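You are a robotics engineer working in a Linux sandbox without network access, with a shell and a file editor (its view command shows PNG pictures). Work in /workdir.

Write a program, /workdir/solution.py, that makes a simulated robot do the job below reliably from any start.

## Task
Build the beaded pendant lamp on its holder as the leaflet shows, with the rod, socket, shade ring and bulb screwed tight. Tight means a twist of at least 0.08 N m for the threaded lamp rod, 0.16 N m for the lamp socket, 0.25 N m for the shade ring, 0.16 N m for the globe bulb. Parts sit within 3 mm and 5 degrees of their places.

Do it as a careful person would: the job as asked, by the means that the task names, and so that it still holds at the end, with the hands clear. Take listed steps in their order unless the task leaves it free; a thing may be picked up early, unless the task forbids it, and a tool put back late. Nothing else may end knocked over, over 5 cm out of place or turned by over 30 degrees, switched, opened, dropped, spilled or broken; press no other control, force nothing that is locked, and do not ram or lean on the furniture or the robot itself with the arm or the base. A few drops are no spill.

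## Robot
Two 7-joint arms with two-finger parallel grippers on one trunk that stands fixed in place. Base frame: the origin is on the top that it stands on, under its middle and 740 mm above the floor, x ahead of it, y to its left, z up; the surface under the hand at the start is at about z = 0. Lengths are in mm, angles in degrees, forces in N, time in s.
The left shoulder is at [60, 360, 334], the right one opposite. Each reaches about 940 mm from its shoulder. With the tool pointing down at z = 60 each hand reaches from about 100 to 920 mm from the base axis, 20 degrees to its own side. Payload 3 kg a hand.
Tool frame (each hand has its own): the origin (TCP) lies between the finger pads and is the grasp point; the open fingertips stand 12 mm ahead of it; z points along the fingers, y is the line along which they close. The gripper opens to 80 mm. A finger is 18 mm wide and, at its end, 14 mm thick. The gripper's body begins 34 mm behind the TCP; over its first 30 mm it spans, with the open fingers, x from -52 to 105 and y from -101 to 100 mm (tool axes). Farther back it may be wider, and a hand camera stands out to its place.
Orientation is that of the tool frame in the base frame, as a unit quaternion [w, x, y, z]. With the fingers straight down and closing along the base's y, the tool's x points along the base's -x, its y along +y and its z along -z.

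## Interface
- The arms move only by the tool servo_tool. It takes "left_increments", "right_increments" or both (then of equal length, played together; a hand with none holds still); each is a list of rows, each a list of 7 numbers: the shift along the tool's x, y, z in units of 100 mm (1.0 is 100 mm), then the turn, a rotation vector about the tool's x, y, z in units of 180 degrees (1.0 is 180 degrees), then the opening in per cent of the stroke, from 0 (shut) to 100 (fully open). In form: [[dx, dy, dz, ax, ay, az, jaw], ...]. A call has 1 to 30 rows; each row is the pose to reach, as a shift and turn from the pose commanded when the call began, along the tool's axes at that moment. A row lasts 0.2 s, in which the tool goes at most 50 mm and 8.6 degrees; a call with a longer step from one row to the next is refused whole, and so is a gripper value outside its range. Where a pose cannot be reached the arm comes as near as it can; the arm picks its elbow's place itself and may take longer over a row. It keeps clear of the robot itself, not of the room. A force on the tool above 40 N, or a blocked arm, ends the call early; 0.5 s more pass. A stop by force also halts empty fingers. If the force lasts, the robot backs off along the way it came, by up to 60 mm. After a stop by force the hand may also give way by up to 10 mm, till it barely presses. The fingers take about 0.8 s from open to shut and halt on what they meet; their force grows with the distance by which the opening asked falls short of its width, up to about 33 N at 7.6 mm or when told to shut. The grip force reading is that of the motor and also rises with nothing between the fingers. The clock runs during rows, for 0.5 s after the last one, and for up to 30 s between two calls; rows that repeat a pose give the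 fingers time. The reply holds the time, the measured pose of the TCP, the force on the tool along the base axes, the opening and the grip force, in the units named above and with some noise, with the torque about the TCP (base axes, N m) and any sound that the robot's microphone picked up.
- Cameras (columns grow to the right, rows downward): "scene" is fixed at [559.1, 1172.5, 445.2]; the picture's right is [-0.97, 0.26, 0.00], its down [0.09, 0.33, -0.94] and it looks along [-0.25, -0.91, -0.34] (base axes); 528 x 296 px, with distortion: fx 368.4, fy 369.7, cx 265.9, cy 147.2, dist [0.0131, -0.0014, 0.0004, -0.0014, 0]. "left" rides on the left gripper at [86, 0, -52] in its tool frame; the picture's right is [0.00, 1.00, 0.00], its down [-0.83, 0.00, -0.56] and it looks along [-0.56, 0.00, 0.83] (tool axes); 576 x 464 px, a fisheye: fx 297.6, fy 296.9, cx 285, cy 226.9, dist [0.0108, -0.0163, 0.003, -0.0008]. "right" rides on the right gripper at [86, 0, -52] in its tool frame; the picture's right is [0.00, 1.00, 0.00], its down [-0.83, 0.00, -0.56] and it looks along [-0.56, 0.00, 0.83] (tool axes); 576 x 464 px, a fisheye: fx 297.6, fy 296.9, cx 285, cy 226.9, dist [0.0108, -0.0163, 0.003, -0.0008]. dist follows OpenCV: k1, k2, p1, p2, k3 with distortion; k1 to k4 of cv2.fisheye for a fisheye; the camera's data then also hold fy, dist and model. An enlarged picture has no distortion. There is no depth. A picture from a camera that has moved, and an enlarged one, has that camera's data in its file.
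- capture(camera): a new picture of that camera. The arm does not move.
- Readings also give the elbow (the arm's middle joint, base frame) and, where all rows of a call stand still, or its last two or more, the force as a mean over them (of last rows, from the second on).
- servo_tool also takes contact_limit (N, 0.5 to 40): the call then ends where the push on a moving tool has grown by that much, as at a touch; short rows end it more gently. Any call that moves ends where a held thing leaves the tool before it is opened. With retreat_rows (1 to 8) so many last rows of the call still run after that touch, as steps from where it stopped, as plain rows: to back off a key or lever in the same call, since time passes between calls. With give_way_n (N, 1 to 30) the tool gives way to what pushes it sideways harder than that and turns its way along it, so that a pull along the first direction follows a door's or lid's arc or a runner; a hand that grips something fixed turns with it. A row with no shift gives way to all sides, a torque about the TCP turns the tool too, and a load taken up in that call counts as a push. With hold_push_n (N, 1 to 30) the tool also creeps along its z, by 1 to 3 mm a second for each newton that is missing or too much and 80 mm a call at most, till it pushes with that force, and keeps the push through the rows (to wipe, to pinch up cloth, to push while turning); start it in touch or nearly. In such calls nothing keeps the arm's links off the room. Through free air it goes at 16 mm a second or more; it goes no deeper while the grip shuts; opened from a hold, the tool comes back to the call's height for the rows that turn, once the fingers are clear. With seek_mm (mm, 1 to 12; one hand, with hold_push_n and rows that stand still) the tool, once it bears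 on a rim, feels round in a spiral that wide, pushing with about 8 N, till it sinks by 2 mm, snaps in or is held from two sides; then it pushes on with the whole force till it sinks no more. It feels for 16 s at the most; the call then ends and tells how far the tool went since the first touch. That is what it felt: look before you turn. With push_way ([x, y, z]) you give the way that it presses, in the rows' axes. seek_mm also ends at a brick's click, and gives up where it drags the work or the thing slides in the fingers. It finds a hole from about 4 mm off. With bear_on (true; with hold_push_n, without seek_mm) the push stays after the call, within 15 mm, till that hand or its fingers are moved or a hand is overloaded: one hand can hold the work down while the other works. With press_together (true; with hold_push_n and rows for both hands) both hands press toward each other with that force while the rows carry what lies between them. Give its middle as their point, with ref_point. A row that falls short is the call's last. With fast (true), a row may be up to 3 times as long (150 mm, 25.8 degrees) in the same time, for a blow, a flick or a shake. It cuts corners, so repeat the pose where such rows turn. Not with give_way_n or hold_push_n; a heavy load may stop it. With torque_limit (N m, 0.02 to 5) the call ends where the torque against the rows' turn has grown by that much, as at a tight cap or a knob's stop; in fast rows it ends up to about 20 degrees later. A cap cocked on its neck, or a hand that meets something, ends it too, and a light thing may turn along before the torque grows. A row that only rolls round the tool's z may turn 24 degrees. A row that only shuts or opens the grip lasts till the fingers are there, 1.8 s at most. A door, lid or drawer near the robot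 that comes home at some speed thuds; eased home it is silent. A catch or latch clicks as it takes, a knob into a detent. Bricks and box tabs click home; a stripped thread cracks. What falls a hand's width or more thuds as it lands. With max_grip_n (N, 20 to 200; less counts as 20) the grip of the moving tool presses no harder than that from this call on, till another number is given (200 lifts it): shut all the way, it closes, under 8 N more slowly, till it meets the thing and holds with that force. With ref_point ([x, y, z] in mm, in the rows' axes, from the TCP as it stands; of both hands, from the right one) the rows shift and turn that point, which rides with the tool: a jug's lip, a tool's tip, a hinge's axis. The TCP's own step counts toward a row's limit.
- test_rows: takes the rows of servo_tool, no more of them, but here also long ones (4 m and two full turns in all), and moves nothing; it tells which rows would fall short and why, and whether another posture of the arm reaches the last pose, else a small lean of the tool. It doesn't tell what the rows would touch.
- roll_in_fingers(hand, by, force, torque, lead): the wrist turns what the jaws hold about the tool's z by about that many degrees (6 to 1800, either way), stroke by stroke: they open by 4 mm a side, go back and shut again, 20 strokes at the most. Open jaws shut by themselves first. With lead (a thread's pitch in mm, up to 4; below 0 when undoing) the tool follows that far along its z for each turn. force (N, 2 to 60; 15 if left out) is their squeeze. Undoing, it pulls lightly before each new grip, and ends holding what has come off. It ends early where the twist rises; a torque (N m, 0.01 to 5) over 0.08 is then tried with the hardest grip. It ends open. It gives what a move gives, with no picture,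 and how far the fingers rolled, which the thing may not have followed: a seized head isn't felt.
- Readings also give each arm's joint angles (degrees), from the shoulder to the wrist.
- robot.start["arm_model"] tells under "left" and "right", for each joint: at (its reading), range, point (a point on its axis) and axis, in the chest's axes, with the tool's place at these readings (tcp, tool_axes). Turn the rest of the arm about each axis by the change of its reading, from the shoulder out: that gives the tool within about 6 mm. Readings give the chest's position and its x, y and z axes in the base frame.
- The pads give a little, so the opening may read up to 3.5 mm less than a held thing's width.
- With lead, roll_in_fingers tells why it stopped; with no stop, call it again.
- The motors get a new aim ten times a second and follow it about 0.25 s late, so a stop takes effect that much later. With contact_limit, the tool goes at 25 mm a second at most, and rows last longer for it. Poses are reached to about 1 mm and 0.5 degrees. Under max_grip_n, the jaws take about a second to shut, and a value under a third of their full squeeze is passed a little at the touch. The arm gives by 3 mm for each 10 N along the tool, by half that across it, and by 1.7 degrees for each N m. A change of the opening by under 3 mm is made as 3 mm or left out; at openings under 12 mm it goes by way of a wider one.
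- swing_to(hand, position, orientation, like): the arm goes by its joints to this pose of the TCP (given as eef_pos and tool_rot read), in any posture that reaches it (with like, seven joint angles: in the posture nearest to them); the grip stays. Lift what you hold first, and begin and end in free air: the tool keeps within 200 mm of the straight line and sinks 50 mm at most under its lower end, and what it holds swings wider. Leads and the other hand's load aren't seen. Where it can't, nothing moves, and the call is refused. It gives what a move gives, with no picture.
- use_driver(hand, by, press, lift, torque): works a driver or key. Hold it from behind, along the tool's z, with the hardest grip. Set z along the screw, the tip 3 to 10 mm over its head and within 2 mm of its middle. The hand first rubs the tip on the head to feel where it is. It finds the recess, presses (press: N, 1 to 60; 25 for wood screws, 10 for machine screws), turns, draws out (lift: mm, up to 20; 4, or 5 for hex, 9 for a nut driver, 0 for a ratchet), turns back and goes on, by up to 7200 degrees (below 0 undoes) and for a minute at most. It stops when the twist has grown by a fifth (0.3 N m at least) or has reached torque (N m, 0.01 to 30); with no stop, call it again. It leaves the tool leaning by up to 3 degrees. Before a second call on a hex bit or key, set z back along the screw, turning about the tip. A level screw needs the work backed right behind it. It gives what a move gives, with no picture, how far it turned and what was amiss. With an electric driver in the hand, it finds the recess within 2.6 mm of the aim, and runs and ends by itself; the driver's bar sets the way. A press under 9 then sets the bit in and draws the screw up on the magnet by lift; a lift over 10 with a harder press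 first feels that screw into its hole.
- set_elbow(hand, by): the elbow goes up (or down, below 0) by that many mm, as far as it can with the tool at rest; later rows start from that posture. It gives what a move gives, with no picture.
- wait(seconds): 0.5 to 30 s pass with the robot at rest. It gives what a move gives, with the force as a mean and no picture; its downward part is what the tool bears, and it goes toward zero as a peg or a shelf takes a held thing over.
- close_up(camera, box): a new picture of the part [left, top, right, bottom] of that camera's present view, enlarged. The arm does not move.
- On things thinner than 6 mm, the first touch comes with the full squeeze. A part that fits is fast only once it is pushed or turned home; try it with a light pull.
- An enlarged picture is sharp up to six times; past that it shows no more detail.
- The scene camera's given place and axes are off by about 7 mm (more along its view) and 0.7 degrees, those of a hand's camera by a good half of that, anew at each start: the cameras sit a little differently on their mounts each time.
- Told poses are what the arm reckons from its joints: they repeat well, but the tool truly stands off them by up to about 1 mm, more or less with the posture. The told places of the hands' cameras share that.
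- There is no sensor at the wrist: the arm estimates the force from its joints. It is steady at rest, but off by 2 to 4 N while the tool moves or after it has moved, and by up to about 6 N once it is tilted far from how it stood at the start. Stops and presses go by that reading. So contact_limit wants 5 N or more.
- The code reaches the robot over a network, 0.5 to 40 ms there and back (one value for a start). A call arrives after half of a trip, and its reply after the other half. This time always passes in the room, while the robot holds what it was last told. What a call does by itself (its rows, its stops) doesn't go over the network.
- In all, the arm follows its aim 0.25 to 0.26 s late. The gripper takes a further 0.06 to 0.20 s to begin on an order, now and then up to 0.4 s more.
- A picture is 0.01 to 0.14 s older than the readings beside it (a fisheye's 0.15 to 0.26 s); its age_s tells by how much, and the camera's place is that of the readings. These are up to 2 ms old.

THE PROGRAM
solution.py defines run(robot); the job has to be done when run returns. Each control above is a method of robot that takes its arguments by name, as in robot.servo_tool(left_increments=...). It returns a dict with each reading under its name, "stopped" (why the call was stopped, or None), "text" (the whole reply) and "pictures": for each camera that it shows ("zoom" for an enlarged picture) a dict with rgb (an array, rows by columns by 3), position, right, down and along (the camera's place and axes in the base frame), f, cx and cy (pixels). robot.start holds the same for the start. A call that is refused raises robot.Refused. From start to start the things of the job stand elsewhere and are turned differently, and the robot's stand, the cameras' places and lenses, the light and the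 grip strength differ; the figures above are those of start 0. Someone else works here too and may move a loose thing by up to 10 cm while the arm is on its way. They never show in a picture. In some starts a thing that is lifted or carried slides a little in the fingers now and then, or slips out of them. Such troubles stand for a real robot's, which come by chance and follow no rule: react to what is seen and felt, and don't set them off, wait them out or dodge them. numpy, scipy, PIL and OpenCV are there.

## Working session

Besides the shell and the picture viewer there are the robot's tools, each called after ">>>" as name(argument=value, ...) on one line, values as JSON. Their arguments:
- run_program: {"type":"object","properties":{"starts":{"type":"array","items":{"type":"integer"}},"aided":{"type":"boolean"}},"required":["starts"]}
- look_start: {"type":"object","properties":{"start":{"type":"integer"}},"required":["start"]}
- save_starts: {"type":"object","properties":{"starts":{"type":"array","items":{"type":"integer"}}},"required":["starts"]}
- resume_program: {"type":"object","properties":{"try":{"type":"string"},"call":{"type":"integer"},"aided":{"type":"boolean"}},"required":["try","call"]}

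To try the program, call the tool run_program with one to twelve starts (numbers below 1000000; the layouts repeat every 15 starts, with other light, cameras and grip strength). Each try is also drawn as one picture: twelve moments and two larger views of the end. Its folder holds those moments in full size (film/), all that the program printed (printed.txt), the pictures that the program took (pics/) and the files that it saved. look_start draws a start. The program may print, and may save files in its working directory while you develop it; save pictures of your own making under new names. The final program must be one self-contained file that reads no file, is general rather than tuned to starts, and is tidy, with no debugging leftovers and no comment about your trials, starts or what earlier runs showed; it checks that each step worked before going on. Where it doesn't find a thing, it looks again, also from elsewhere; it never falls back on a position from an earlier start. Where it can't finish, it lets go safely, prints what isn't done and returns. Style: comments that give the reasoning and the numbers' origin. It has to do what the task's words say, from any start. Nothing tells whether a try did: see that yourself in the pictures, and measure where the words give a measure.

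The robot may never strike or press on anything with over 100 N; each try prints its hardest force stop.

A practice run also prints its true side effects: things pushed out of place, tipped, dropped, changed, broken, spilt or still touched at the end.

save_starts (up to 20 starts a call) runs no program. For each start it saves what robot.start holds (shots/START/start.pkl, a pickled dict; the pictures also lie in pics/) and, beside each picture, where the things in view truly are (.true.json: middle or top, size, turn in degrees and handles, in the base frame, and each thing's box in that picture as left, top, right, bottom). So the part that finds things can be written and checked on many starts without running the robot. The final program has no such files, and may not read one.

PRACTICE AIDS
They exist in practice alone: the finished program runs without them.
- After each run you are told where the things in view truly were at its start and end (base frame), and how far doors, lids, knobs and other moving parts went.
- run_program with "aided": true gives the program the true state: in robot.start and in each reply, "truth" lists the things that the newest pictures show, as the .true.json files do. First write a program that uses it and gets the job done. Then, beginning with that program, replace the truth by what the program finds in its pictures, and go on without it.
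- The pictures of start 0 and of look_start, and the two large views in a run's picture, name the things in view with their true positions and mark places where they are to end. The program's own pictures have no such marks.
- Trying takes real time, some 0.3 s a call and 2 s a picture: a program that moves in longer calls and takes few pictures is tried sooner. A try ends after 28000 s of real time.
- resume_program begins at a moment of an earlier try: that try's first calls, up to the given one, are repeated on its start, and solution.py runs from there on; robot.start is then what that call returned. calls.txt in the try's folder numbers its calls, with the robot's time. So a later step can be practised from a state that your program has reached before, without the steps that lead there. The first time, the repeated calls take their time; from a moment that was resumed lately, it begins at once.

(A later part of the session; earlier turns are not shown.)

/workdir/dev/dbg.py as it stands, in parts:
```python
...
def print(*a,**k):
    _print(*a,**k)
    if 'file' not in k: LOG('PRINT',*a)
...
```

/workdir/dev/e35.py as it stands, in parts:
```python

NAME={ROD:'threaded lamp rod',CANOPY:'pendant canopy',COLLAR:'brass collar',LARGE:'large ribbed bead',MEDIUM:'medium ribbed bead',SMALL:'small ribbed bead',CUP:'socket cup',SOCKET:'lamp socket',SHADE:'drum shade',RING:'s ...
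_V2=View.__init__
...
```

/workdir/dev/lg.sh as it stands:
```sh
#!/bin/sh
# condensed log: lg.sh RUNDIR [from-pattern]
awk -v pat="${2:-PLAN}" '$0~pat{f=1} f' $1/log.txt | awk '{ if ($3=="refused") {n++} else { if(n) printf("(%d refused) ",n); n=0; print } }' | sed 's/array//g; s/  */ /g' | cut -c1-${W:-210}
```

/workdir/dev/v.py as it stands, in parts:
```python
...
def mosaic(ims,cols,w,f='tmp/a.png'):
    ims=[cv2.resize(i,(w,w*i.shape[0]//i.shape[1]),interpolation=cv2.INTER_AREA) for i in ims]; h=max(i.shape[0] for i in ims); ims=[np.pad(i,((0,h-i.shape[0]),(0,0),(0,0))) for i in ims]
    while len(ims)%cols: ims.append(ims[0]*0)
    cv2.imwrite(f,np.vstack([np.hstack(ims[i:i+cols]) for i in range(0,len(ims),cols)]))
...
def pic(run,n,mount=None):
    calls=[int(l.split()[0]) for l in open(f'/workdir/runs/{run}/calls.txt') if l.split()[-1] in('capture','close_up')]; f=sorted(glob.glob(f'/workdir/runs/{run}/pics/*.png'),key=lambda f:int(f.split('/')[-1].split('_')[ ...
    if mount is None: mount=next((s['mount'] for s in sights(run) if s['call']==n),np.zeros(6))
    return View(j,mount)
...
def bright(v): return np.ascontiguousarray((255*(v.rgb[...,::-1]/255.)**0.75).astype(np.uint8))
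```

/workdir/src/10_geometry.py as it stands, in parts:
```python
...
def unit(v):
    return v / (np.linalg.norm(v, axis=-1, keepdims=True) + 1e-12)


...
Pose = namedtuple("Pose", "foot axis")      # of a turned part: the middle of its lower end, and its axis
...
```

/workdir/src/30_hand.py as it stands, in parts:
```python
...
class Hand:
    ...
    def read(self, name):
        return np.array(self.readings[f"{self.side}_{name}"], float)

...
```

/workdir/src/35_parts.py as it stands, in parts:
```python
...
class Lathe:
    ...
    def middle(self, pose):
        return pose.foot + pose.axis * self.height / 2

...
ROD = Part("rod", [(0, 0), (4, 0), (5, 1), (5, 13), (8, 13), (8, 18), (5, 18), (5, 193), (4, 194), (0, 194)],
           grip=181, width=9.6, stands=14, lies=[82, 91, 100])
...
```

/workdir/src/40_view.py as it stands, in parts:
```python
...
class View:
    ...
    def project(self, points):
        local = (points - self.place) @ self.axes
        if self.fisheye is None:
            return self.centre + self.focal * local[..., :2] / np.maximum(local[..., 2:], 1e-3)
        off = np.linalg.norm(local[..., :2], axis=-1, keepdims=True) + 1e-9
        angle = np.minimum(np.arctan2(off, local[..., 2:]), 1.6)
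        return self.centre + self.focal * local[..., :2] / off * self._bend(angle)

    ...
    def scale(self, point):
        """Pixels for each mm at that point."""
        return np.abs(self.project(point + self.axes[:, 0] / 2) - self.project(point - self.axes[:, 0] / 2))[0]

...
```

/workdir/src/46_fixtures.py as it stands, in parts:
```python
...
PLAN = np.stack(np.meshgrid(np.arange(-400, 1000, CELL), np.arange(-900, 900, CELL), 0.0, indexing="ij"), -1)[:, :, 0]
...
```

>>> run_program(starts=[7,12,14,6], aided=true)

```text
start 7: the program ran to its end; ended at 2687 s after 1263 calls; force stops 0; side effects: none; picture: runs/042_start7/film.png
truly, at the start (base frame, mm): pendant canopy middle [403.0, 477.0, 20.0], turned -84.0 degrees; brass collar middle [374.0, 110.0, 6.0], turned -125.0 degrees; large ribbed bead middle [190.0, 285.0, 21.0], turned -93.0 degrees; brass collar middle [201.0, 218.0, 6.0], turned -105.0 degrees; medium ribbed bead middle [360.0, 348.0, 18.0], turned -127.0 degrees; brass collar middle [292.0, 176.0, 6.0], turned -56.0 degrees; small ribbed bead middle [244.0, 397.0, 14.0], turned -123.0 degrees; socket cup middle [234.0, -152.0, 7.0], turned -71.0 degrees; drum shade middle [495.0, -150.0, 20.0], turned -97.0 degrees; threaded lamp rod middle [400.0, -314.0, 111.0], turned -90.0 degrees; lamp socket middle [352.0, -185.0, 24.0], turned -91.0 degrees; shade ring middle [191.0, -234.0, 7.0], turned -88.0 degrees; globe bulb middle [400.0, -372.0, 44.0], turned -90.0 degrees; leaflet middle [584.0, 212.0, 133.0], turned -89.0 degrees
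truly, at the end (base frame, mm): pendant canopy middle [270.0, 14.0, 38.0], turned -178.0 degrees; brass collar middle [270.0, 15.0, 64.0], turned -40.0 degrees; large ribbed bead middle [269.0, 15.0, 91.0], turned -52.0 degrees; brass collar middle [270.0, 15.0, 165.0], turned 60.0 degrees; medium ribbed bead middle [270.0, 14.0, 142.0], turned -19.0 degrees; brass collar middle [270.0, 14.0, 118.0], turned 22.0 degrees; small ribbed bead middle [158.0, 369.0, 17.0], turned -98.0 degrees; socket cup middle [234.0, -152.0, 7.0], turned -71.0 degrees; drum shade middle [495.0, -150.0, 20.0], turned -97.0 degrees; threaded lamp rod middle [270.0, 15.0, 119.0], turned 22.0 degrees; lamp socket middle [347.0, -183.0, 24.0], turned -91.0 degrees; shade ring middle [191.0, -234.0, 7.0], turned -88.0 degrees; globe bulb middle [400.0, -372.0, 44.0], turned -90.0 degrees
rod: forced B
rod: it is no longer where it was
rod: the fingers met something on their way down
rod: it is no longer where it was
rod: the fingers met something on their way down
rod: the fingers met something on their way down
rod: it is no longer where it was
rod: it is no longer where it was
rod: the fingers met something on their way down
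canopy: forced B
canopy: it slipped out of the fingers
canopy: the jaws did not shut to its width
collar: forced C
large bead: forced C
collar: forced C
medium bead: forced B
collar: forced C
small bead: forced B
small bead: neither hand reaches it
small bead: neither hand reaches it
small bead: neither hand reaches it
small bead: neither hand reaches it
small bead: neither hand reaches it
Not done: small bead, socket cup, socket, shade, shade ring, bulb
clock 2687 calls 1262 real 3367 cpu 1583

start 12: the program ran to its end; ended at 2105 s after 1705 calls; force stops 0; side effects: none; picture: runs/042_start12/film.png
truly, at the start (base frame, mm): pendant canopy middle [466.0, 463.0, 20.0], turned -58.0 degrees; brass collar middle [282.0, 119.0, 6.0], turned -106.0 degrees; large ribbed bead middle [364.0, 314.0, 21.0], turned -121.0 degrees; brass collar middle [237.0, 263.0, 6.0], turned -91.0 degrees; medium ribbed bead middle [286.0, 511.0, 18.0], turned -124.0 degrees; brass collar middle [341.0, 137.0, 6.0], turned -117.0 degrees; small ribbed bead middle [314.0, 406.0, 14.0], turned -78.0 degrees; socket cup middle [308.0, -144.0, 7.0], turned -65.0 degrees; drum shade middle [444.0, -183.0, 20.0], turned -75.0 degrees; threaded lamp rod middle [400.0, -314.0, 111.0], turned -90.0 degrees; lamp socket middle [164.0, -218.0, 24.0], turned -62.0 degrees; shade ring middle [290.0, -301.0, 7.0], turned -107.0 degrees; globe bulb middle [400.0, -372.0, 44.0], turned -90.0 degrees; leaflet middle [532.0, 144.0, 133.0], turned -94.0 degrees
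truly, at the end (base frame, mm): pendant canopy middle [271.0, 15.0, 38.0], turned -125.0 degrees; brass collar middle [271.0, 15.0, 64.0], turned -6.0 degrees; large ribbed bead middle [271.0, 15.0, 91.0], turned -124.0 degrees; brass collar middle [270.0, 15.0, 118.0], turned -144.0 degrees; medium ribbed bead middle [269.0, 15.0, 142.0], turned 155.0 degrees; brass collar middle [270.0, 15.0, 165.0], turned -148.0 degrees; small ribbed bead middle [271.0, 15.0, 185.0], turned -30.0 degrees; socket cup middle [269.0, 15.0, 206.0], turned -66.0 degrees; drum shade middle [444.0, -183.0, 20.0], turned -75.0 degrees; threaded lamp rod middle [270.0, 15.0, 119.0], turned -39.0 degrees; lamp socket middle [319.0, -122.0, 24.0], turned -144.0 degrees; shade ring middle [290.0, -301.0, 7.0], turned -107.0 degrees; globe bulb middle [400.0, -372.0, 44.0], turned -90.0 degrees; leaflet middle [532.0, 144.0, 133.0], turned -94.0 degrees
rod: forced B
canopy: forced B
collar: forced C
large bead: forced C
collar: forced C
medium bead: the left arm finds no way to it
medium bead: forced B
collar: forced C
small bead: forced C
socket cup: forced C
socket: forced B
socket: neither hand gets it to the lamp
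socket: neither hand gets it to the lamp
socket: neither hand gets it to the lamp
socket: neither hand gets it to the lamp
socket: neither hand gets it to the lamp
Not done: socket, shade, shade ring, bulb
clock 2105 calls 1667 real 2154 cpu 513

start 14: the program ran to its end; ended at 3477 s after 2280 calls; force stops 0; side effects: none; picture: runs/042_start14/film.png
truly, at the start (base frame, mm): pendant canopy middle [410.0, 456.0, 20.0], turned -84.0 degrees; brass collar middle [129.0, 93.0, 6.0], turned -85.0 degrees; large ribbed bead middle [282.0, 322.0, 21.0], turned -91.0 degrees; brass collar middle [176.0, 255.0, 6.0], turned -110.0 degrees; brass collar middle [241.0, 124.0, 6.0], turned -118.0 degrees; small ribbed bead middle [288.0, 434.0, 14.0], turned -91.0 degrees; socket cup middle [245.0, -157.0, 7.0], turned -101.0 degrees; drum shade middle [464.0, -178.0, 20.0], turned -84.0 degrees; threaded lamp rod middle [400.0, -314.0, 111.0], turned -90.0 degrees; lamp socket middle [326.0, -216.0, 24.0], turned -74.0 degrees; shade ring middle [313.0, -286.0, 7.0], turned -91.0 degrees; globe bulb middle [400.0, -372.0, 44.0], turned -90.0 degrees; leaflet middle [542.0, 132.0, 133.0], turned -95.0 degrees
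truly, at the end (base frame, mm): pendant canopy middle [270.0, 15.0, 38.0], turned -99.0 degrees; brass collar middle [270.0, 15.0, 165.0], turned 106.0 degrees; large ribbed bead middle [271.0, 14.0, 91.0], turned 6.0 degrees; brass collar middle [270.0, 15.0, 118.0], turned -16.0 degrees; medium ribbed bead middle [269.0, 15.0, 142.0], turned -61.0 degrees; brass collar middle [270.0, 15.0, 64.0], turned -144.0 degrees; small ribbed bead middle [270.0, 15.0, 185.0], turned 48.0 degrees; drum shade middle [270.0, 15.0, 239.0], turned -51.0 degrees; lamp socket middle [270.0, 15.0, 228.0], turned -63.0 degrees; shade ring middle [270.0, 15.0, 229.0], turned -109.0 degrees; globe bulb middle [270.0, 15.0, 268.0], turned -38.0 degrees; leaflet middle [542.0, 132.0, 133.0], turned -95.0 degrees
rod: forced B
rod: it does not go on
rod: it is not on its seat
canopy: forced B
canopy: it is no longer where it was
collar: forced C
large bead: forced B
collar: forced C
medium bead: forced B
collar: forced C
collar: neither hand gets it to the lamp
small bead: forced B
socket cup: forced C
socket: forced B
shade: forced B
shade ring: forced C
bulb: forced B
The lamp is built.
clock 3477 calls 2278 real 4163 cpu 1403

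start 6: the program ran to its end; ended at 3459 s after 3709 calls; force stops 0; side effects: none; picture: runs/042_start6/film.png
truly, at the start (base frame, mm): pendant canopy middle [447.0, 471.0, 20.0], turned -99.0 degrees; brass collar middle [274.0, 145.0, 6.0], turned -106.0 degrees; large ribbed bead middle [212.0, 287.0, 21.0], turned -62.0 degrees; brass collar middle [299.0, 248.0, 6.0], turned -83.0 degrees; medium ribbed bead middle [148.0, 461.0, 18.0], turned -62.0 degrees; brass collar middle [370.0, 31.0, 6.0], turned -73.0 degrees; small ribbed bead middle [303.0, 306.0, 14.0], turned -83.0 degrees; socket cup middle [283.0, -159.0, 7.0], turned -79.0 degrees; drum shade middle [422.0, -198.0, 20.0], turned -104.0 degrees; threaded lamp rod middle [400.0, -314.0, 111.0], turned -90.0 degrees; lamp socket middle [138.0, -246.0, 24.0], turned -93.0 degrees; shade ring middle [196.0, -372.0, 7.0], turned -118.0 degrees; globe bulb middle [400.0, -372.0, 44.0], turned -90.0 degrees; leaflet middle [536.0, 133.0, 133.0], turned -85.0 degrees
truly, at the end (base frame, mm): pendant canopy middle [270.0, 14.0, 38.0], turned -137.0 degrees; large ribbed bead middle [271.0, 15.0, 91.0], turned 160.0 degrees; medium ribbed bead middle [-35.0, 516.0, 18.0], turned -158.0 degrees; small ribbed bead middle [303.0, 306.0, 14.0], turned -83.0 degrees; socket cup middle [283.0, -159.0, 7.0], turned -79.0 degrees; drum shade middle [423.0, -196.0, 20.0], turned -105.0 degrees; threaded lamp rod middle [270.0, 15.0, 119.0], turned -13.0 degrees; lamp socket middle [138.0, -246.0, 24.0], turned -93.0 degrees; shade ring middle [196.0, -372.0, 7.0], turned -118.0 degrees; globe bulb middle [400.0, -372.0, 44.0], turned -90.0 degrees; leaflet middle [536.0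, 133.0, 133.0], turned -85.0 degrees
rod: forced B
rod: it does not go on
canopy: forced B
collar: forced C
large bead: forced B
collar: forced C
medium bead: forced B
medium bead: it is nowhere to be seen
medium bead: it is nowhere to be seen
medium bead: it is nowhere to be seen
medium bead: it is nowhere to be seen
medium bead: it is nowhere to be seen
Not done: medium bead, collar, small bead, socket cup, socket, shade, shade ring, bulb
clock 3458 calls 3692 real 4247 cpu 1286
```

```bash
cd /workdir && F='sight recog\|come_to\|look_from\|note \|refused\|test_rows'; W=165 dev/lg.sh runs/042_start12 'socket: forced' | grep -v "$F" | head -14; echo ....; W=165 dev/lg.sh runs/042_start7 'rod: forced' | awk '/PLAN canopy/{exit} 1' | grep -v "$F\|suspects" | sed "s/'threaded lamp rod', //" | head -30
```

```text
[794 1065s] PRINT socket: forced B
[803 1073s] suspects socket pic 802 [(803, 84, 'm84 s0.79 [ 202.3 -126.6 45.8] [0.02, -0.02, -1.0]')]
[819 1083s] confirm socket (([ 202.4, -126.5, 24.4]), 179) []
[819 1083s] PLAN socket [ 203. -126.5 48.4] left (200, False)
[828 1096s] sight close_in socket pic 828 0.82 [ 202.3 -125.8 47.6] d [-0.7 0.7 -0.8] tilt 179.0 ('lamp socket', [164.0, -218.0, 24.0], 0)
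[844 1122s] let go at [ 320. -120. 47.9]
[858 1136s] suspects socket pic 857 [(858, 82, 'm82 s0.76 [ 319.5 -119.6 48.1] [0.0, -0.02, -1.0]')]
[868 1143s] confirm socket (([ 319.3, -119.9, 24.3]), 179) [([320.0, -120.0, 24.0], 180)]
[868 1143s] PLAN socket [ 319.6 -120.2 48.3] right (200, False)
[876 1156s] sight close_in socket pic 876 0.82 [ 320.3 -120.3 48.6] d [ 0.7 -0. 0.3] tilt 178.9 ('lamp socket', [320.0, -120.0, 24.0], 180)
[888 1172s] let go at [ 320.2 -120.7 48.9]
[899 1186s] suspects socket pic 898 [(899, 82, 'm82 s0.75 [ 319. -121.1 47.7] [-0.01, -0.01, -1.0]')]
[909 1192s] confirm socket (([ 318.4, -121. , 24.3]), 179) [([320.0, -121.0, 24.0], 180)]
[909 1192s] PLAN socket [ 318.8 -120.8 48.3] left (200, False)
....
[121 120s] PRINT rod: forced B
[151 230s] confirm rod (([ 380.3, -154.2, 25.3]), 102) [([387.0, -153.0, 6.0], 91)]
[151 230s] PLAN rod [ 421.4 -239.6 45.9] left (200, False)
[160 252s] sight close_in rod pic 160 0.29 [ 419.7 -223.2 45.3] d [-1.7 16.4 -0.6] tilt 102.0 ([387.0, -153.0, 6.0], 91)
[160 252s] PRINT rod: it is no longer where it was
[190 356s] confirm rod (([ 388.7, -151.2, 15.7]), 88) [([387.0, -153.0, 6.0], 91)]
[190 356s] PLAN rod [ 433.3 -237.3 12.5] left (85, True)
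[196 377s] sight close_in rod pic 196 0.56 [ 425.5 -223.9 11. ] d [-7.8 13.5 -1.5] tilt 87.3 ([387.0, -153.0, 6.0], 91)
[198 381s] servo_tool left [341.4, -64.2, 31.0] w 25.6 F [-0.4, 0.8, 0.8] stopped in row 12 (left hand): the force on the tool changed by as much as was asked; the c
[199 382s] PRINT rod: the fingers met something on their way down
[221 418s] confirm rod (([ 383.5, -155.3, 12.3]), 87) [([387.0, -153.0, 6.0], 91)]
[221 418s] PLAN rod [ 433.5 -238.3 7.3] right (200, False)
[229 445s] sight close_in rod pic 229 0.38 [ 439.6 -251. 8. ] d [ 6.1 -12.7 0.6] tilt 87.4 ([387.0, -153.0, 6.0], 91)
[229 445s] PRINT rod: it is no longer where it was
[261 568s] confirm rod (([ 385.1, -154.5, 7.1]), 91) [([387.0, -153.0, 6.0], 91)]
[261 568s] PLAN rod [ 433.1 -238.7 8.2] left (85, True)
[268 590s] sight close_in rod pic 268 0.57 [ 430. -235.5 6.1] d [-3.1 3.3 -2.1] tilt 89.5 ([387.0, -153.0, 6.0], 91)
[270 594s] servo_tool left [340.4, -77.9, 31.2] w 25.6 F [-2.9, 0.9, 0.5] stopped in row 11 (left hand): the force on the tool changed by as much as was asked; the c
[271 595s] PRINT rod: the fingers met something on their way down
[312 704s] confirm rod None [([387.0, -153.0, 6.0], 91)]
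[312 704s] confirm rod None []
[358 896s] confirm rod (([ 386. , -154.2, 15.6]), 96) [([387.0, -153.0, 6.0], 91)]
[358 896s] PLAN rod [ 435.5 -236.9 26.4] right (85, True)
[366 921s] sight close_in rod pic 366 0.39 [ 418.7 -216.8 25.8] d [-16.8 20.1 -0.6] tilt 96.1 ([387.0, -153.0, 6.0], 91)
[369 925s] servo_tool right [329.8, -60.3, 31.9] w 25.6 F [-1.3, 0.5, 0.3] stopped in row 11 (right hand): the force on the tool changed by as much as was asked; the
[370 927s] PRINT rod: the fingers met something on their way down
[403 1030s] confirm rod (([ 384.6, -155.6, 12.2]), 87) [([387.0, -153.0, 6.0], 91)]
[403 1030s] PLAN rod [ 431.6 -240.3 7.3] left (75, True)
[412 1053s] sight close_in rod pic 412 0.37 [ 431.4 -237.4 7.3] d [-0.3 2.9 -0. ] tilt 87.2 ([387.0, -153.0, 6.0], 91)
[412 1053s] PRINT rod: it is no longer where it was
```

```bash
cd /workdir && grep 'note rod' runs/042_start7/log.txt | grep -v ' 14. \]\| 13.9\]\| 14.1\]' | cut -c1-110 | head -12; grep 'suspects rod' runs/042_start7/log.txt | cut -c1-100 | head -4; cat > tmp/x.py <<'EOF'
exec(open('dev/v.py').read())
run='042_start7'; ax=unit(np.array([-0.487,0.873,-0.017])); P=Pose(np.array([387,-153,6.])-97*ax,ax)
calls=[int(l.split()[0]) for l in open(f'runs/{run}/calls.txt') if l.split()[-1] in('capture','close_up')]
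ims=[]
for n in [int(a) for a in sys.argv[1:]]:
    n=max(c for c in calls if c<=n); v=pic(run,n); px=v.project(ROD.middle(P)); im=bright(v); h=int(130*v.scale(ROD.middle(P)))
    ims.append(cv2.getRectSubPix(im,(2*h,2*h),tuple(px.tolist())))
mosaic(ims,4,400)
EOF
python tmp/x.py 151 190 160 229
```

```text
[145 127s]    note rod m-48 s0.12 [ 397.4 -313.6   13.7] [-0.06, -0.11, 0.99] False
[151 230s]    note rod m41 s0.49 [ 421.4 -239.6   45.9] [-0.42, 0.88, -0.21] True
[190 356s]    note rod m48 s0.50 [ 433.3 -237.3   12.5] [-0.46, 0.89, 0.03] True
[221 418s]    note rod m75 s0.58 [ 433.5 -238.3    7.3] [-0.52, 0.86, 0.05] True
[261 568s]    note rod m73 s0.57 [ 433.1 -238.7    8.2] [-0.5, 0.87, -0.01] True
[312 704s]    note rod m25 s0.45 [ 436.5 -238.6    6.7] [-0.53, 0.84, 0.1] False
[358 896s]    note rod m70 s0.55 [ 435.5 -236.9   26.4] [-0.51, 0.85, -0.11] True
[403 1030s]    note rod m59 s0.53 [ 431.6 -240.3    7.3] [-0.49, 0.87, 0.05] True
[449 1161s]    note rod m27 s0.45 [ 427.4 -240.3   49.6] [-0.45, 0.86, -0.23] False
[473 1250s]    note rod m-7 s0.36 [ 433.4 -182.2  107.6] [-0.63, 0.56, -0.54] False
[502 1360s]    note rod m84 s0.60 [ 434.7 -238.2    8.9] [-0.52, 0.86, -0.02] True
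[537 1473s]    note rod m38 s0.49 [ 432.1 -238.6   22.3] [-0.5, 0.86, -0.09] True
[141 127s]   suspects rod pic 129 [(130, 50, 'm50 s0.61 [ 420.  -239.1   43.4] [-0.45, 0.88, -0.13]'
[181 260s]   suspects rod pic 169 [(173, 9, 'm28 s0.51 [ 432.3 -224.4   49. ] [-0.49, 0.79, -0.38]')
[210 392s]   suspects rod pic 208 [(210, 59, 'm59 s0.67 [ 433.7 -237.4   25.2] [-0.51, 0.86, -0.1]')
[250 456s]   suspects rod pic 238 [(240, 21, 'm21 s0.45 [323.2 -56.5  68.2] [0.5, -0.84, -0.23]'), (
```

View /workdir/tmp/a.png

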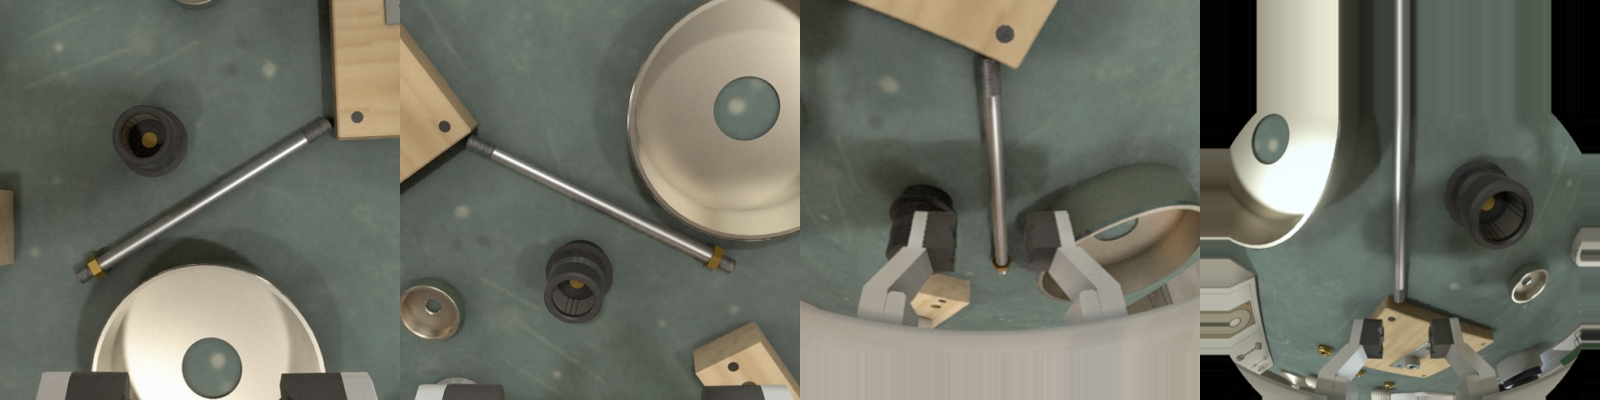

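```bash
cd /workdir && cat > tmp/x.py <<'EOF'
exec(open('dev/t18.py').read().split("if __name__")[0])
P=pickle.load(open('runs/040_start10/drops.pkl','rb')); t=P['top']
for y in (-800,-650,-500,-300,0,300,500,650,800):
    xs=PLAN[:,int((y+900)/5),0][t[:,int((y+900)/5)]]; print(y,xs[[0,-1]] if len(xs) else None,end='; ')
EOF
python tmp/x.py; echo; W=60 dev/lg.sh runs/042_start6 'medium bead: forced' | grep look_from | head -24 | sed "s/.*look_from //; s/, (.*//" | tr '\n' ' '; W=150 dev/lg.sh runs/042_start14 'collar: neither' >/dev/null; grep 'PLAN\|PRINT\|confirm' runs/042_start14/log.txt | sed 's/array//g; s/  */ /g' | awk '/PLAN medium/{f=1} /PLAN small/{exit} f' | tail -14 | cut -c1-130
```

```text
-800 None; -650 None; -500 [ 35. 700.]; -300 [-75. 700.]; 0 [-95. 700.]; 300 [-75. 700.]; 500 [ 20. 700.]; 650 None; 800 None; 
[180. 465. 0.] ('left' [362.3 588.7 40.4] ('left' [ 75. 240. 0.] ('right' [ 60.6 275.5 49.9] ('right' [280.3 291.9 53.4] ('right' [400. 530. 0.] ('left' [ 79.8 449.1 43.3] ('left' [ 70. 445. 0.] ('left' [ 55.3 445. 56.6] ('left' [319.2 624.8 34.6] ('left' [ 560. -425. 0.] ('right' [ 682.1 -141.4 -1.9] ('right' [248.2 -81. 44.7] ('right' [145. 375. 0.] ('right' [ 68.6 290.9 31. ] ('left' [ 120. -490. 0.] ('right' [ 61. -441.7 32.2] ('right' [ -45. -115. 0.] ('right' [-70.3 52.6 10.6] ('left' [-83.6 97. 43.2] ('left' [655. 460. 0.] ('left' [ 85. 435. 0.] ('left' [ 73.2 453. 65.2] ('left' [675. 40. 0.] ('left' [1353 2192s] confirm collar None []
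[1359 2195s] confirm collar None []
[1383 2211s] confirm collar (([376.8, 210.5, 12. ]), 90) [([377.0, 209.0, 12.0], 90)]
[1383 2211s] PLAN collar [374.7 216.1 12. ] left (200, False)
[1439 2285s] confirm collar None []
[1454 2295s] confirm collar (([388.2, 205.5, 12. ]), 90) [([388.0, 205.0, 12.0], 90)]
[1454 2295s] PLAN collar [385.1 200.4 12. ] left (200, False)
[1502 2366s] confirm collar (([379.5, 210.4, 12. ]), 90) [([380.0, 210.0, 12.0], 90)]
[1502 2366s] PLAN collar [377.5 204.7 12. ] right (200, False)
[1523 2409s] PRINT collar: neither hand gets it to the lamp
[1552 2426s] confirm collar None []
[1552 2426s] confirm collar None []
[1568 2442s] confirm collar (([380.7, 211.9, 12. ]), 90) [([380.0, 210.0, 12.0], 90)]
[1568 2442s] PLAN collar [382.8 206.3 12. ] right (-45, True)
```

View /workdir/start0/pics/000_scene.png

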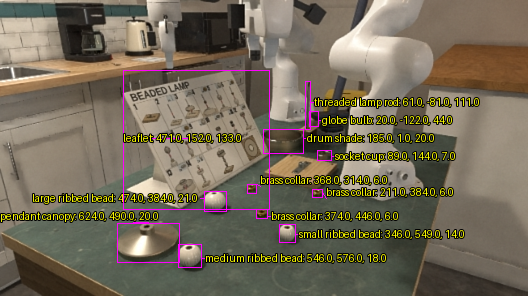

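```bash
cd /workdir && ls && wc -l src/*.py && cat mk.sh && cat src/10_geometry.py src/20_arm.py
```

```text
dev
log.txt
mk.sh
old
pics
runs
shots
solution.py
src
start0
tmp
   100 src/10_geometry.py
   281 src/20_arm.py
   204 src/30_hand.py
   180 src/35_parts.py
   256 src/40_view.py
    43 src/45_holder.py
    82 src/46_fixtures.py
   285 src/50_scene.py
   474 src/60_job.py
  1905 total
#!/bin/sh
cat src/*.py dev/dbg.py "$@" > solution.py
import copy
from collections import Counter, namedtuple

import cv2
import numpy as np
from scipy import ndimage
from scipy.spatial.transform import Rotation

UP = np.array([0.0, 0.0, 1.0])
DOWN = np.diag([-1.0, 1.0, -1.0])   # tool axes with the fingers down, closing along y


class Trouble(Exception):
    """A step did not work out; the message says what was seen or felt."""


# ---------------------------------------------------------------- geometry

def unit(v):
    return v / (np.linalg.norm(v, axis=-1, keepdims=True) + 1e-12)


def turn(axis, degrees):
    """Rotation matrix (or a stack of them) about a unit axis."""
    return Rotation.from_rotvec(np.multiply.outer(degrees, axis), degrees=True).as_matrix()


def turn_vector(matrix):
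    return Rotation.from_matrix(matrix).as_rotvec(degrees=True)


def turn_onto(a, b):
    """The least rotation that takes the unit vector a to b, even if that is its opposite."""
    return turn(unit(np.cross(a, b + [1e-7, 0, 0])), angle_between(a, b))


def angle_between(a, b):
    return np.degrees(np.arctan2(np.linalg.norm(np.cross(a, b), axis=-1), np.sum(a * b, -1)))


def pointing_down(yaw, pitch=0.0):
    """Tool axes with a level closing line; a positive pitch raises the camera's side."""
    return turn(UP, yaw) @ DOWN @ turn([0, 1, 0], pitch)


def slanted(yaws, tilt):
    """Directions that lean from the vertical by tilt, toward each of the yaws."""
    return turn(UP, yaws) @ turn([0, 1, 0], tilt) @ UP


def at_height(point, z):
    return np.array([point[0], point[1], z], float)


def apart(a, b):
    """Distance seen from above."""
    return np.hypot(a[0] - b[0], a[1] - b[1])


Pose = namedtuple("Pose", "foot axis")      # of a turned part: the middle of its lower end, and its axis


class Ball:
    """A ball (x, y, z, radius) to keep clear of."""

    def __init__(self, ball):
        self.centre, self.radius = ball[:3], ball[3]

    def distance(self, points):
        return np.linalg.norm(points - self.centre, axis=-1) - self.radius


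class Slab:
    """Everything under a height: the table, or things on it that haven't been found yet."""

    def __init__(self, height):
        self.height = height

    def distance(self, points):
        return points[..., 2] - self.height


class Box:
    """A box to keep clear of; the columns of axes are its edges' directions."""

    def __init__(self, middle, axes, size):
        self.middle, self.axes, self.half = np.array(middle, float), axes, np.array(size) / 2

    def distance(self, points):
        out = np.abs((points - self.middle) @ self.axes) - self.half
        return np.linalg.norm(np.maximum(out, 0), axis=-1) + np.minimum(out.max(-1), 0)

    def edges(self, eye):
        """Points along the edges of its top, and round its foot on the table where that is seen from eye."""
        corners = self.half * [[1, 1, 1], [-1, 1, 1], [-1, -1, 1], [1, -1, 1]] @ self.axes.T + self.middle
        top = np.linspace(corners, np.roll(corners, 1, 0), 80).reshape(-1, 3)
        foot = top * [1, 1, 0]
        return np.r_[top, foot[self.distance(foot + 4 * unit(eye - foot)) > 0]]


# ---------------------------------------------------------------- arm model and planning

# The trunk as balls (x, y, z, radius), as the pictures show it: a round foot on the base axis,
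# a plate across it that ends in a flange behind, and a pole that leans back, whose upper end
# is given a wide berth.
TRUNK = np.array([[0, 0, 25, 56], [0, 0, 70, 46], [-84, 0, 106, 21]]
                 + [[x, y, 94, 14] for x in range(-96, 70, 18) for y in (-15, 15)]
                 + [[-84 + 24 * np.cos(a), 24 * np.sin(a), 102, 9] for a in np.radians(np.arange(0, 360, 30))]
                 + [[-15 - 0.19 * h, 0, 120 + h, 30] for h in range(0, 800, 40)]
                 + [[-180, 0, z, 110] for z in (1000, 1130)], float)

# How far the controller keeps a hand from the axis of either arm's foot, a wrist from its own
# arm's foot, and all else apart (by test_rows).
FOOT_KEEP_OUT, WRIST_KEEP_OUT, KEEP_OUT = 96.0, 38.0, 25.0
NO_BALLS = np.zeros((0, 4))


class Linkage:
    """Kinematics of one arm from robot.start["arm_model"], and its shape as balls."""

    def __init__(self, start, side):
        model = start["arm_model"][side]
        axes, origin = np.array(start["chest axes"], float).T, np.array(start["chest position"])
        self.at = np.array(model["at"], float)
        self.low, self.high = np.array(model["range"], float).T
        self.point = np.array(model["point"]) @ axes.T + origin
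        self.axis = unit(np.array(model["axis"]) @ axes.T)
        self.tcp = axes @ model["tcp"] + origin
        self.tool = Rotation.from_matrix(axes @ np.array(model["tool_axes"]).T).as_matrix()
        self.cross = np.array([np.cross(np.eye(3), a) for a in self.axis])
        self.link, self.centre, self.radius = map(np.array, zip(*self._shape()))
        x, y, _ = self.point[1]
        self.feet = np.array([[x, side * y, z, FOOT_KEEP_OUT] for side in (-1, 1) for z in range(15, 170, 30)])
        # Links that can meet: hand and wrist with the lower links, the forearm's far
        # half with foot and shoulder, and the hand's body with the forearm.
        a, b = np.meshgrid(self.link, self.link, indexing="ij")
        from_wrist = np.linalg.norm(self.centre - self.point[5], axis=1)
        body = ((self.centre - self.tcp) @ self.tool[:, 2] > -100)[:, None]
        self.pairs = np.nonzero((a >= 6) & (b <= 2) | (a == 7) & (b == 5) & body
                                | (a == 5) & (b <= 1) & (from_wrist < 180)[:, None])

    def _shape(self):
        """(link, centre, radius) of balls that fill the links' outlines in the pictures."""
        shoulder, upper, elbow, wrist = self.point[[1, 2, 3, 5]]
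        foot = at_height(shoulder, 0)
        u = unit(upper - shoulder)
        f = self.axis[4] * np.sign(self.axis[4] @ (wrist - elbow))
        mirror = np.sign(self.axis[0, 2])       # the left arm is the right one's mirror image
        a2, a4, a6 = mirror * self.axis[[1, 3, 5]]

        def tool(x, y, z):
            return self.tcp + self.tool @ [x, y, z]

        return [
            (0, foot + [0, 0, 95], 66), (0, foot + [-70, 0, 70], 75), (0, foot + [10, 0, 25], 68),
            (0, foot + [-80, 50, 15], 55), (0, foot + [-80, -50, 15], 55), (0, shoulder - 170 * UP, 58),
            (1, shoulder - 75 * a2, 56), (1, shoulder - 30 * a2, 60),
            (1, shoulder - 60 * a2 - 60 * UP, 56), (1, shoulder - 120 * UP - 15 * a2, 60),
            (2, shoulder + 30 * a2, 60), (2, shoulder + 75 * a2, 56), (2, shoulder + 170 * u, 58),
            (2, shoulder + 60 * a2 + 60 * u, 56), (2, shoulder + 120 * u + 15 * a2, 60),
            (3, upper - 100 * u, 60), (3, (upper + elbow) / 2 - 45 * u + 30 * a4, 56),
            (3, elbow + 60 * a4, 54), (3, elbow + 20 * a4, 56),
            (4, elbow - 20 * a4, 56), (4, elbow - 60 * a4, 54), (4, wrist - 289 * f, 57),
            (4, (wrist + elbow) / 2 - 147 * f - 30 * a4, 56),
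            (5, wrist - 230 * f, 57), (5, wrist - 180 * f + 45 * a6, 45),
            (5, wrist - 135 * f + 80 * a6, 32), (5, wrist - 95 * f + 90 * a6, 34),
            (5, wrist - 50 * f + 92 * a6, 38), (5, wrist + 82 * a6, 48), (5, wrist + 35 * a6, 52),
            (6, wrist, 52), (6, (wrist + tool(0, 0, -207)) / 2, 54), (6, tool(0, 0, -243), 48),
            (6, tool(0, 0, -207), 50), (6, tool(0, 0, -170), 48),
            (7, tool(0, 0, -128), 47), (7, tool(0, -58, -124), 30), (7, tool(0, 58, -124), 30),
            (7, tool(86, 0, -55), 23), (7, tool(97, 0, -46), 9), (7, tool(62, 0, -85), 15),
            *[(7, tool(-42, y, z), 18) for y in (-10, 10) for z in (-47, -70)],
            *[(7, tool(0, y, -86), 32) for y in (-72, -36, 0, 36, 72)],
            *[(7, tool(0, y, -58), 25) for y in (-80, -48, -16, 16, 48, 80)]]

    def frames(self, q):
        """Rotation and shift of the eight links, for each row of joint angles."""
        angle = np.radians(q - self.at)[..., None, None]
        rot, shift = np.empty((len(q), 8, 3, 3)), np.zeros((len(q), 8, 3))
        rot[:, 0] = np.eye(3)
        for j, k in enumerate(self.cross):
            joint = np.eye(3) + np.sin(angle[:, j]) * k + (1 - np.cos(angle[:, j])) * (k @ k)
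            rot[:, j + 1] = rot[:, j] @ joint
            shift[:, j + 1] = shift[:, j] + (rot[:, j] - rot[:, j + 1]) @ self.point[j]
        return rot, shift

    def pose(self, q):
        rot, shift = self.frames(np.atleast_2d(q))
        return rot[:, 7] @ self.tcp + shift[:, 7], rot[:, 7] @ self.tool

    def balls(self, q, extra=NO_BALLS):
        """Centres and radii of the arm's balls, then of extra ones given in tool axes."""
        link = np.r_[self.link, np.full(len(extra), 7)]
        centre = np.r_[self.centre, self.tcp + extra[:, :3] @ self.tool.T]
        rot, shift = self.frames(np.atleast_2d(q))
        centres = np.einsum("nmab,mb->nma", rot[:, link], centre) + shift[:, link]
        return centres, np.r_[self.radius, extra[:, 3]]

    def solve(self, q, place, axes, steps=40):
        """Least joint motion from each row of q to the pose, which is also how servo_tool
        moves the arm. Gives the angles and whether they reach it."""
        q = np.array(np.atleast_2d(q), float)
        for step in range(steps + 1):
            rot, shift = self.frames(q)
            tcp = rot[:, 7] @ self.tcp + shift[:, 7]
            twist = Rotation.from_matrix(axes @ (rot[:, 7] @ self.tool).transpose(0, 2, 1)).as_rotvec()
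            error = np.c_[(place - tcp) / 300, twist]       # 300 mm weigh as much as a radian
            worst = np.abs(error).max(1)
            if step == steps or worst.max() < 1e-4:
                return q, worst < 2e-3
            axis = np.einsum("njab,jb->nja", rot[:, :7], self.axis)
            point = np.einsum("njab,jb->nja", rot[:, :7], self.point) + shift[:, :7]
            jac = np.concatenate([np.cross(axis, tcp[:, None] - point) / 300, axis], 2)
            square = jac.transpose(0, 2, 1) @ jac + 1e-3 * np.eye(6)
            change = np.degrees(jac @ np.linalg.solve(square, error[..., None]))[..., 0]
            change /= np.maximum(1, np.abs(change).max(1, keepdims=True) / 25)
            q = np.clip(q + change, self.low + 2, self.high - 2)

    def slack(self, q):
        """Degrees left to the nearest joint limit."""
        return np.minimum(q - self.low, self.high - q).min(-1)


def finger_balls(opening):
    """The fingers in tool axes: 18 x 14 mm at the ends, splayed outward farther back."""
    half = opening / 2
    return np.array([[x, s * (half + out), z, r] for s in (-1, 1) for x, out, z, r in
                     ((-3.5, 7, 6.5, 8), (3.5, 7, 6.5, 8), (0, 7, -1, 10), (0, 12, -12, 11), (0, 24, -26, 12))], float)


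def gaps(centres, radius, balls):
    """For each posture and each of its balls, the gap to the nearest of other balls."""
    squares = (centres ** 2).sum(2)[..., None] + (balls[:, :3] ** 2).sum(1)
    between = np.sqrt(np.maximum(squares - 2 * centres @ balls[:, :3].T, 0))
    return (between - balls[:, 3]).min(2) - radius


# A way to go straight from start to place. above and there are the joint angles at both;
# rolled are those to which the wrist may have to roll there; space is what it was planned in.
Approach = namedtuple("Approach", "cost start place axes above there rolled space")
ROLL = np.eye(7)[6]


class Space:
    """The room that one arm has among the things on the table, the trunk and the other arm.
    The work is what fingers and load may touch, though the rest of the arm may not. Balls and
    solids are a little larger than life; leeway takes that many mm off again."""

    def __init__(self, linkage, solids, other, opening, load, work=(), leeway=0.0):
        self.linkage, self.solids, self.other, self.work, self.leeway = linkage, solids, other, work, leeway
        fingers = finger_balls(opening)
        self.extra = np.r_[fingers, load]
        self.hand = slice(np.argmax(linkage.link == 7), len(linkage.link) + len(fingers))
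        # Toward its ends, the palm has corners that stand up to 8 mm out from its balls.
        self.corners = np.abs(np.r_[(linkage.centre - linkage.tcp) @ linkage.tool[:, 1], fingers[:, 1]])[self.hand] / 10

    def clearances(self, q):
        """For each row of joint angles, the mm left between the arm and itself, to the other
        arm, from its links to the things about, and from fingers and load to them."""
        arm = self.linkage
        centres, radius = arm.balls(q, self.extra)
        link = np.r_[arm.link, np.full(len(self.extra), 8)]         # 8: fingers and load
        shy = radius + np.select([link == 8, link == 6], [10, WRIST_KEEP_OUT], KEEP_OUT)
        a, b = arm.pairs
        own = np.linalg.norm(centres[:, a] - centres[:, b], axis=2) - radius[b]
        own = (own - np.where((link[a] > 5) & (link[b] <= 1), shy[a], radius[a])).min(1)
        a, b = link == 8, link <= 2
        tips = np.linalg.norm(centres[:, a, None] - centres[:, None, b], axis=3)
        own = np.minimum(own, (tips - shy[a, None] - radius[b]).min((1, 2)))
        own = np.minimum(own, gaps(centres[:, self.hand], radius[self.hand] + self.corners, arm.feet).min(1))
        other = gaps(centres, np.minimum(shy, radius + KEEP_OUT), self.other)[:, link > 0].min(1)
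        # The balls fit the links more loosely than the hand, so these are given some mm more.
        grown = (radius + np.select([link == 8, link == 7], [0, 2], 10))[link > 0]
        centres, link = centres[:, link > 0], link[link > 0]
        things = gaps(centres, grown, TRUNK)
        for solid in self.solids:
            counts = link > (2 if isinstance(solid, Slab) else 0)       # the shoulder cannot rise out of a slab
            things = np.minimum(things, np.where(counts, solid.distance(centres) - grown, np.inf))
        tips = things[:, link == 8].min(1)
        for solid in self.work:
            things = np.minimum(things, solid.distance(centres) - grown)
        links = np.minimum(things + self.leeway, centres[..., 2] - grown + 3)[:, link < 8].min(1)
        return np.c_[own, other, links, tips + self.leeway]

    def gap(self, q):
        return self.clearances(q).min(1)

    def is_free(self, a, b, need):
        """Whether the straight way in joint space keeps the clearance need(q)."""
        q = np.linspace(a, b, int(np.abs(b - a).max() / 2.5) + 2)
        return all((self.gap(part) >= need(part)).all() for part in (q[::5], q))

    def route(self, start, goal, rng, margin=20.0):
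        """Postures to pass on the way from start to goal, or None. Two trees of free
        postures grow from the ends till they meet; then the corners are cut."""
        ends = np.array([start, goal])
        spare = np.minimum(self.gap(ends) - 1, margin)
        floor = min(self.linkage.pose(ends)[0][:, 2].min() - 15, 100)

        def need(q):
            # Near an end the arm may be as close to things as it is there.
            away = np.abs(q[:, None] - ends).max(2)
            wanted = np.minimum((spare + np.maximum(away - 8, 0) * 0.6).min(1), margin)
            return np.where(self.linkage.pose(q)[0][:, 2] < floor, np.inf, wanted)

        if self.is_free(start, goal, need):
            return [goal]
        trees = [[(start, None)], [(goal, None)]]
        for attempt in range(900):
            mine, theirs = trees[attempt % 2], trees[1 - attempt % 2]
            aim = start + rng.uniform() * (goal - start) + rng.normal(0, 20 + attempt / 8, 7)
            aim = np.clip(aim, self.linkage.low + 4, self.linkage.high - 4)
            near = min(mine, key=lambda node: np.linalg.norm(node[0] - aim))
            aim = near[0] + (aim - near[0]) * min(1, rng.uniform(10, 50) / np.abs(aim - near[0]).max())
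            if not self.is_free(near[0], aim, need):
                continue
            mine.append((aim, near))
            across = min(theirs, key=lambda node: np.linalg.norm(node[0] - aim))
            if self.is_free(aim, across[0], need):
                halves = [[], []]
                for half, node in zip(halves, (across, mine[-1]) if attempt % 2 else (mine[-1], across)):
                    while node:
                        half.append(node[0])
                        node = node[1]
                return self._shorten(halves[0][::-1] + halves[1], need)[1:]
        return None

    def _shorten(self, way, need):
        short, i = [way[0]], 0
        while i < len(way) - 1:
            i = next(j for j in range(len(way) - 1, i, -1) if j == i + 1 or self.is_free(way[i], way[j], need))
            short.append(way[i])
        for share in (0.6, 0.4, 0.25):
            for i in range(1, len(short) - 1):
                pulled = short[i] + share * ((short[i - 1] + short[i + 1]) / 2 - short[i])
                if self.is_free(short[i - 1], pulled, need) and self.is_free(pulled, short[i + 1], need):
                    short[i] = pulled
        return short

    def approaches(self, places, axes, rise, now, rng, sweep=0.0, tries=1200):
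        """Ways to come straight to one of the given poses, best first: from rise mm above, or from
        its own offset. With sweep the wrist must also be free to roll that many degrees either way."""
        arm = self.linkage
        if not len(axes):
            return []
        offsets = rise if np.ndim(rise) else np.tile(rise * UP, (len(axes), 1))
        index = rng.integers(len(axes), size=tries)
        seeds = rng.uniform(arm.low, arm.high, (tries, 7))
        seeds[::3] = np.clip(now + rng.normal(0, 1, seeds[::3].shape) * [15, 10, 15, 10, 15, 10, 70],
                             arm.low, arm.high)

        def cost(q, clear, slack):
            """Room and distance from the joints' ends count most; then a short way there and
            a forearm that is not twisted, from which the other places are easy to reach."""
            travel = np.abs(q - now) @ [1, 1, 1, 1, 0.8, 0.8, 0.35]
            room = (120 / (np.maximum(clear, 0) + 4)).sum(1) + 150 / (np.maximum(slack, 0) + 2)
            return np.where((clear.min(1) > 0) & (slack >= 2), room + travel / 25 + (q[:, 4] / 50) ** 2, np.inf)

        for kept in (60, 200):      # the second round searches near the best of the first
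            there, ok = arm.solve(seeds, places[index], axes[index], 25)
            if not ok.any():
                return []
            there, index = there[ok], index[ok]
            clear, slack = self.clearances(there), arm.slack(there)
            order = np.lexsort((-np.minimum(clear.min(1), slack - 2), cost(there, clear, slack)))[:kept]
            there, index, clear, slack = there[order], index[order], clear[order], slack[order]
            if kept == 60:
                seeds = np.repeat(there, 10, 0) + rng.normal(0, 10, (10 * len(there), 7))
                index = (np.repeat(index, 10) + rng.integers(-2, 3, len(seeds))) % len(axes)
        for roll in np.linspace(-sweep, sweep, 9) if sweep else ():
            rolled = there + roll * ROLL
            clear, slack = np.minimum(clear, self.clearances(rolled)), np.minimum(slack, arm.slack(rolled))
        above = there
        for share in np.linspace(0, 1, int(np.ceil(np.linalg.norm(offsets[0]) / 15)) + 1)[1:]:
            above, ok = arm.solve(above, (places + share * offsets)[index], axes[index], 8)
            clear = np.minimum(clear, self.clearances(above))
            slack = np.minimum(slack, np.where(ok, arm.slack(above), 0))
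        costs = cost(above, clear, slack)
        return [Approach(costs[i], places[k] + offsets[k], places[k], axes[k], above[i], there[i],
                         there[i] + np.outer([-1, 1], ROLL) * (90 if sweep else 0), self)
                for i, k in zip(np.argsort(costs), index[np.argsort(costs)]) if np.isfinite(costs[i])]
```

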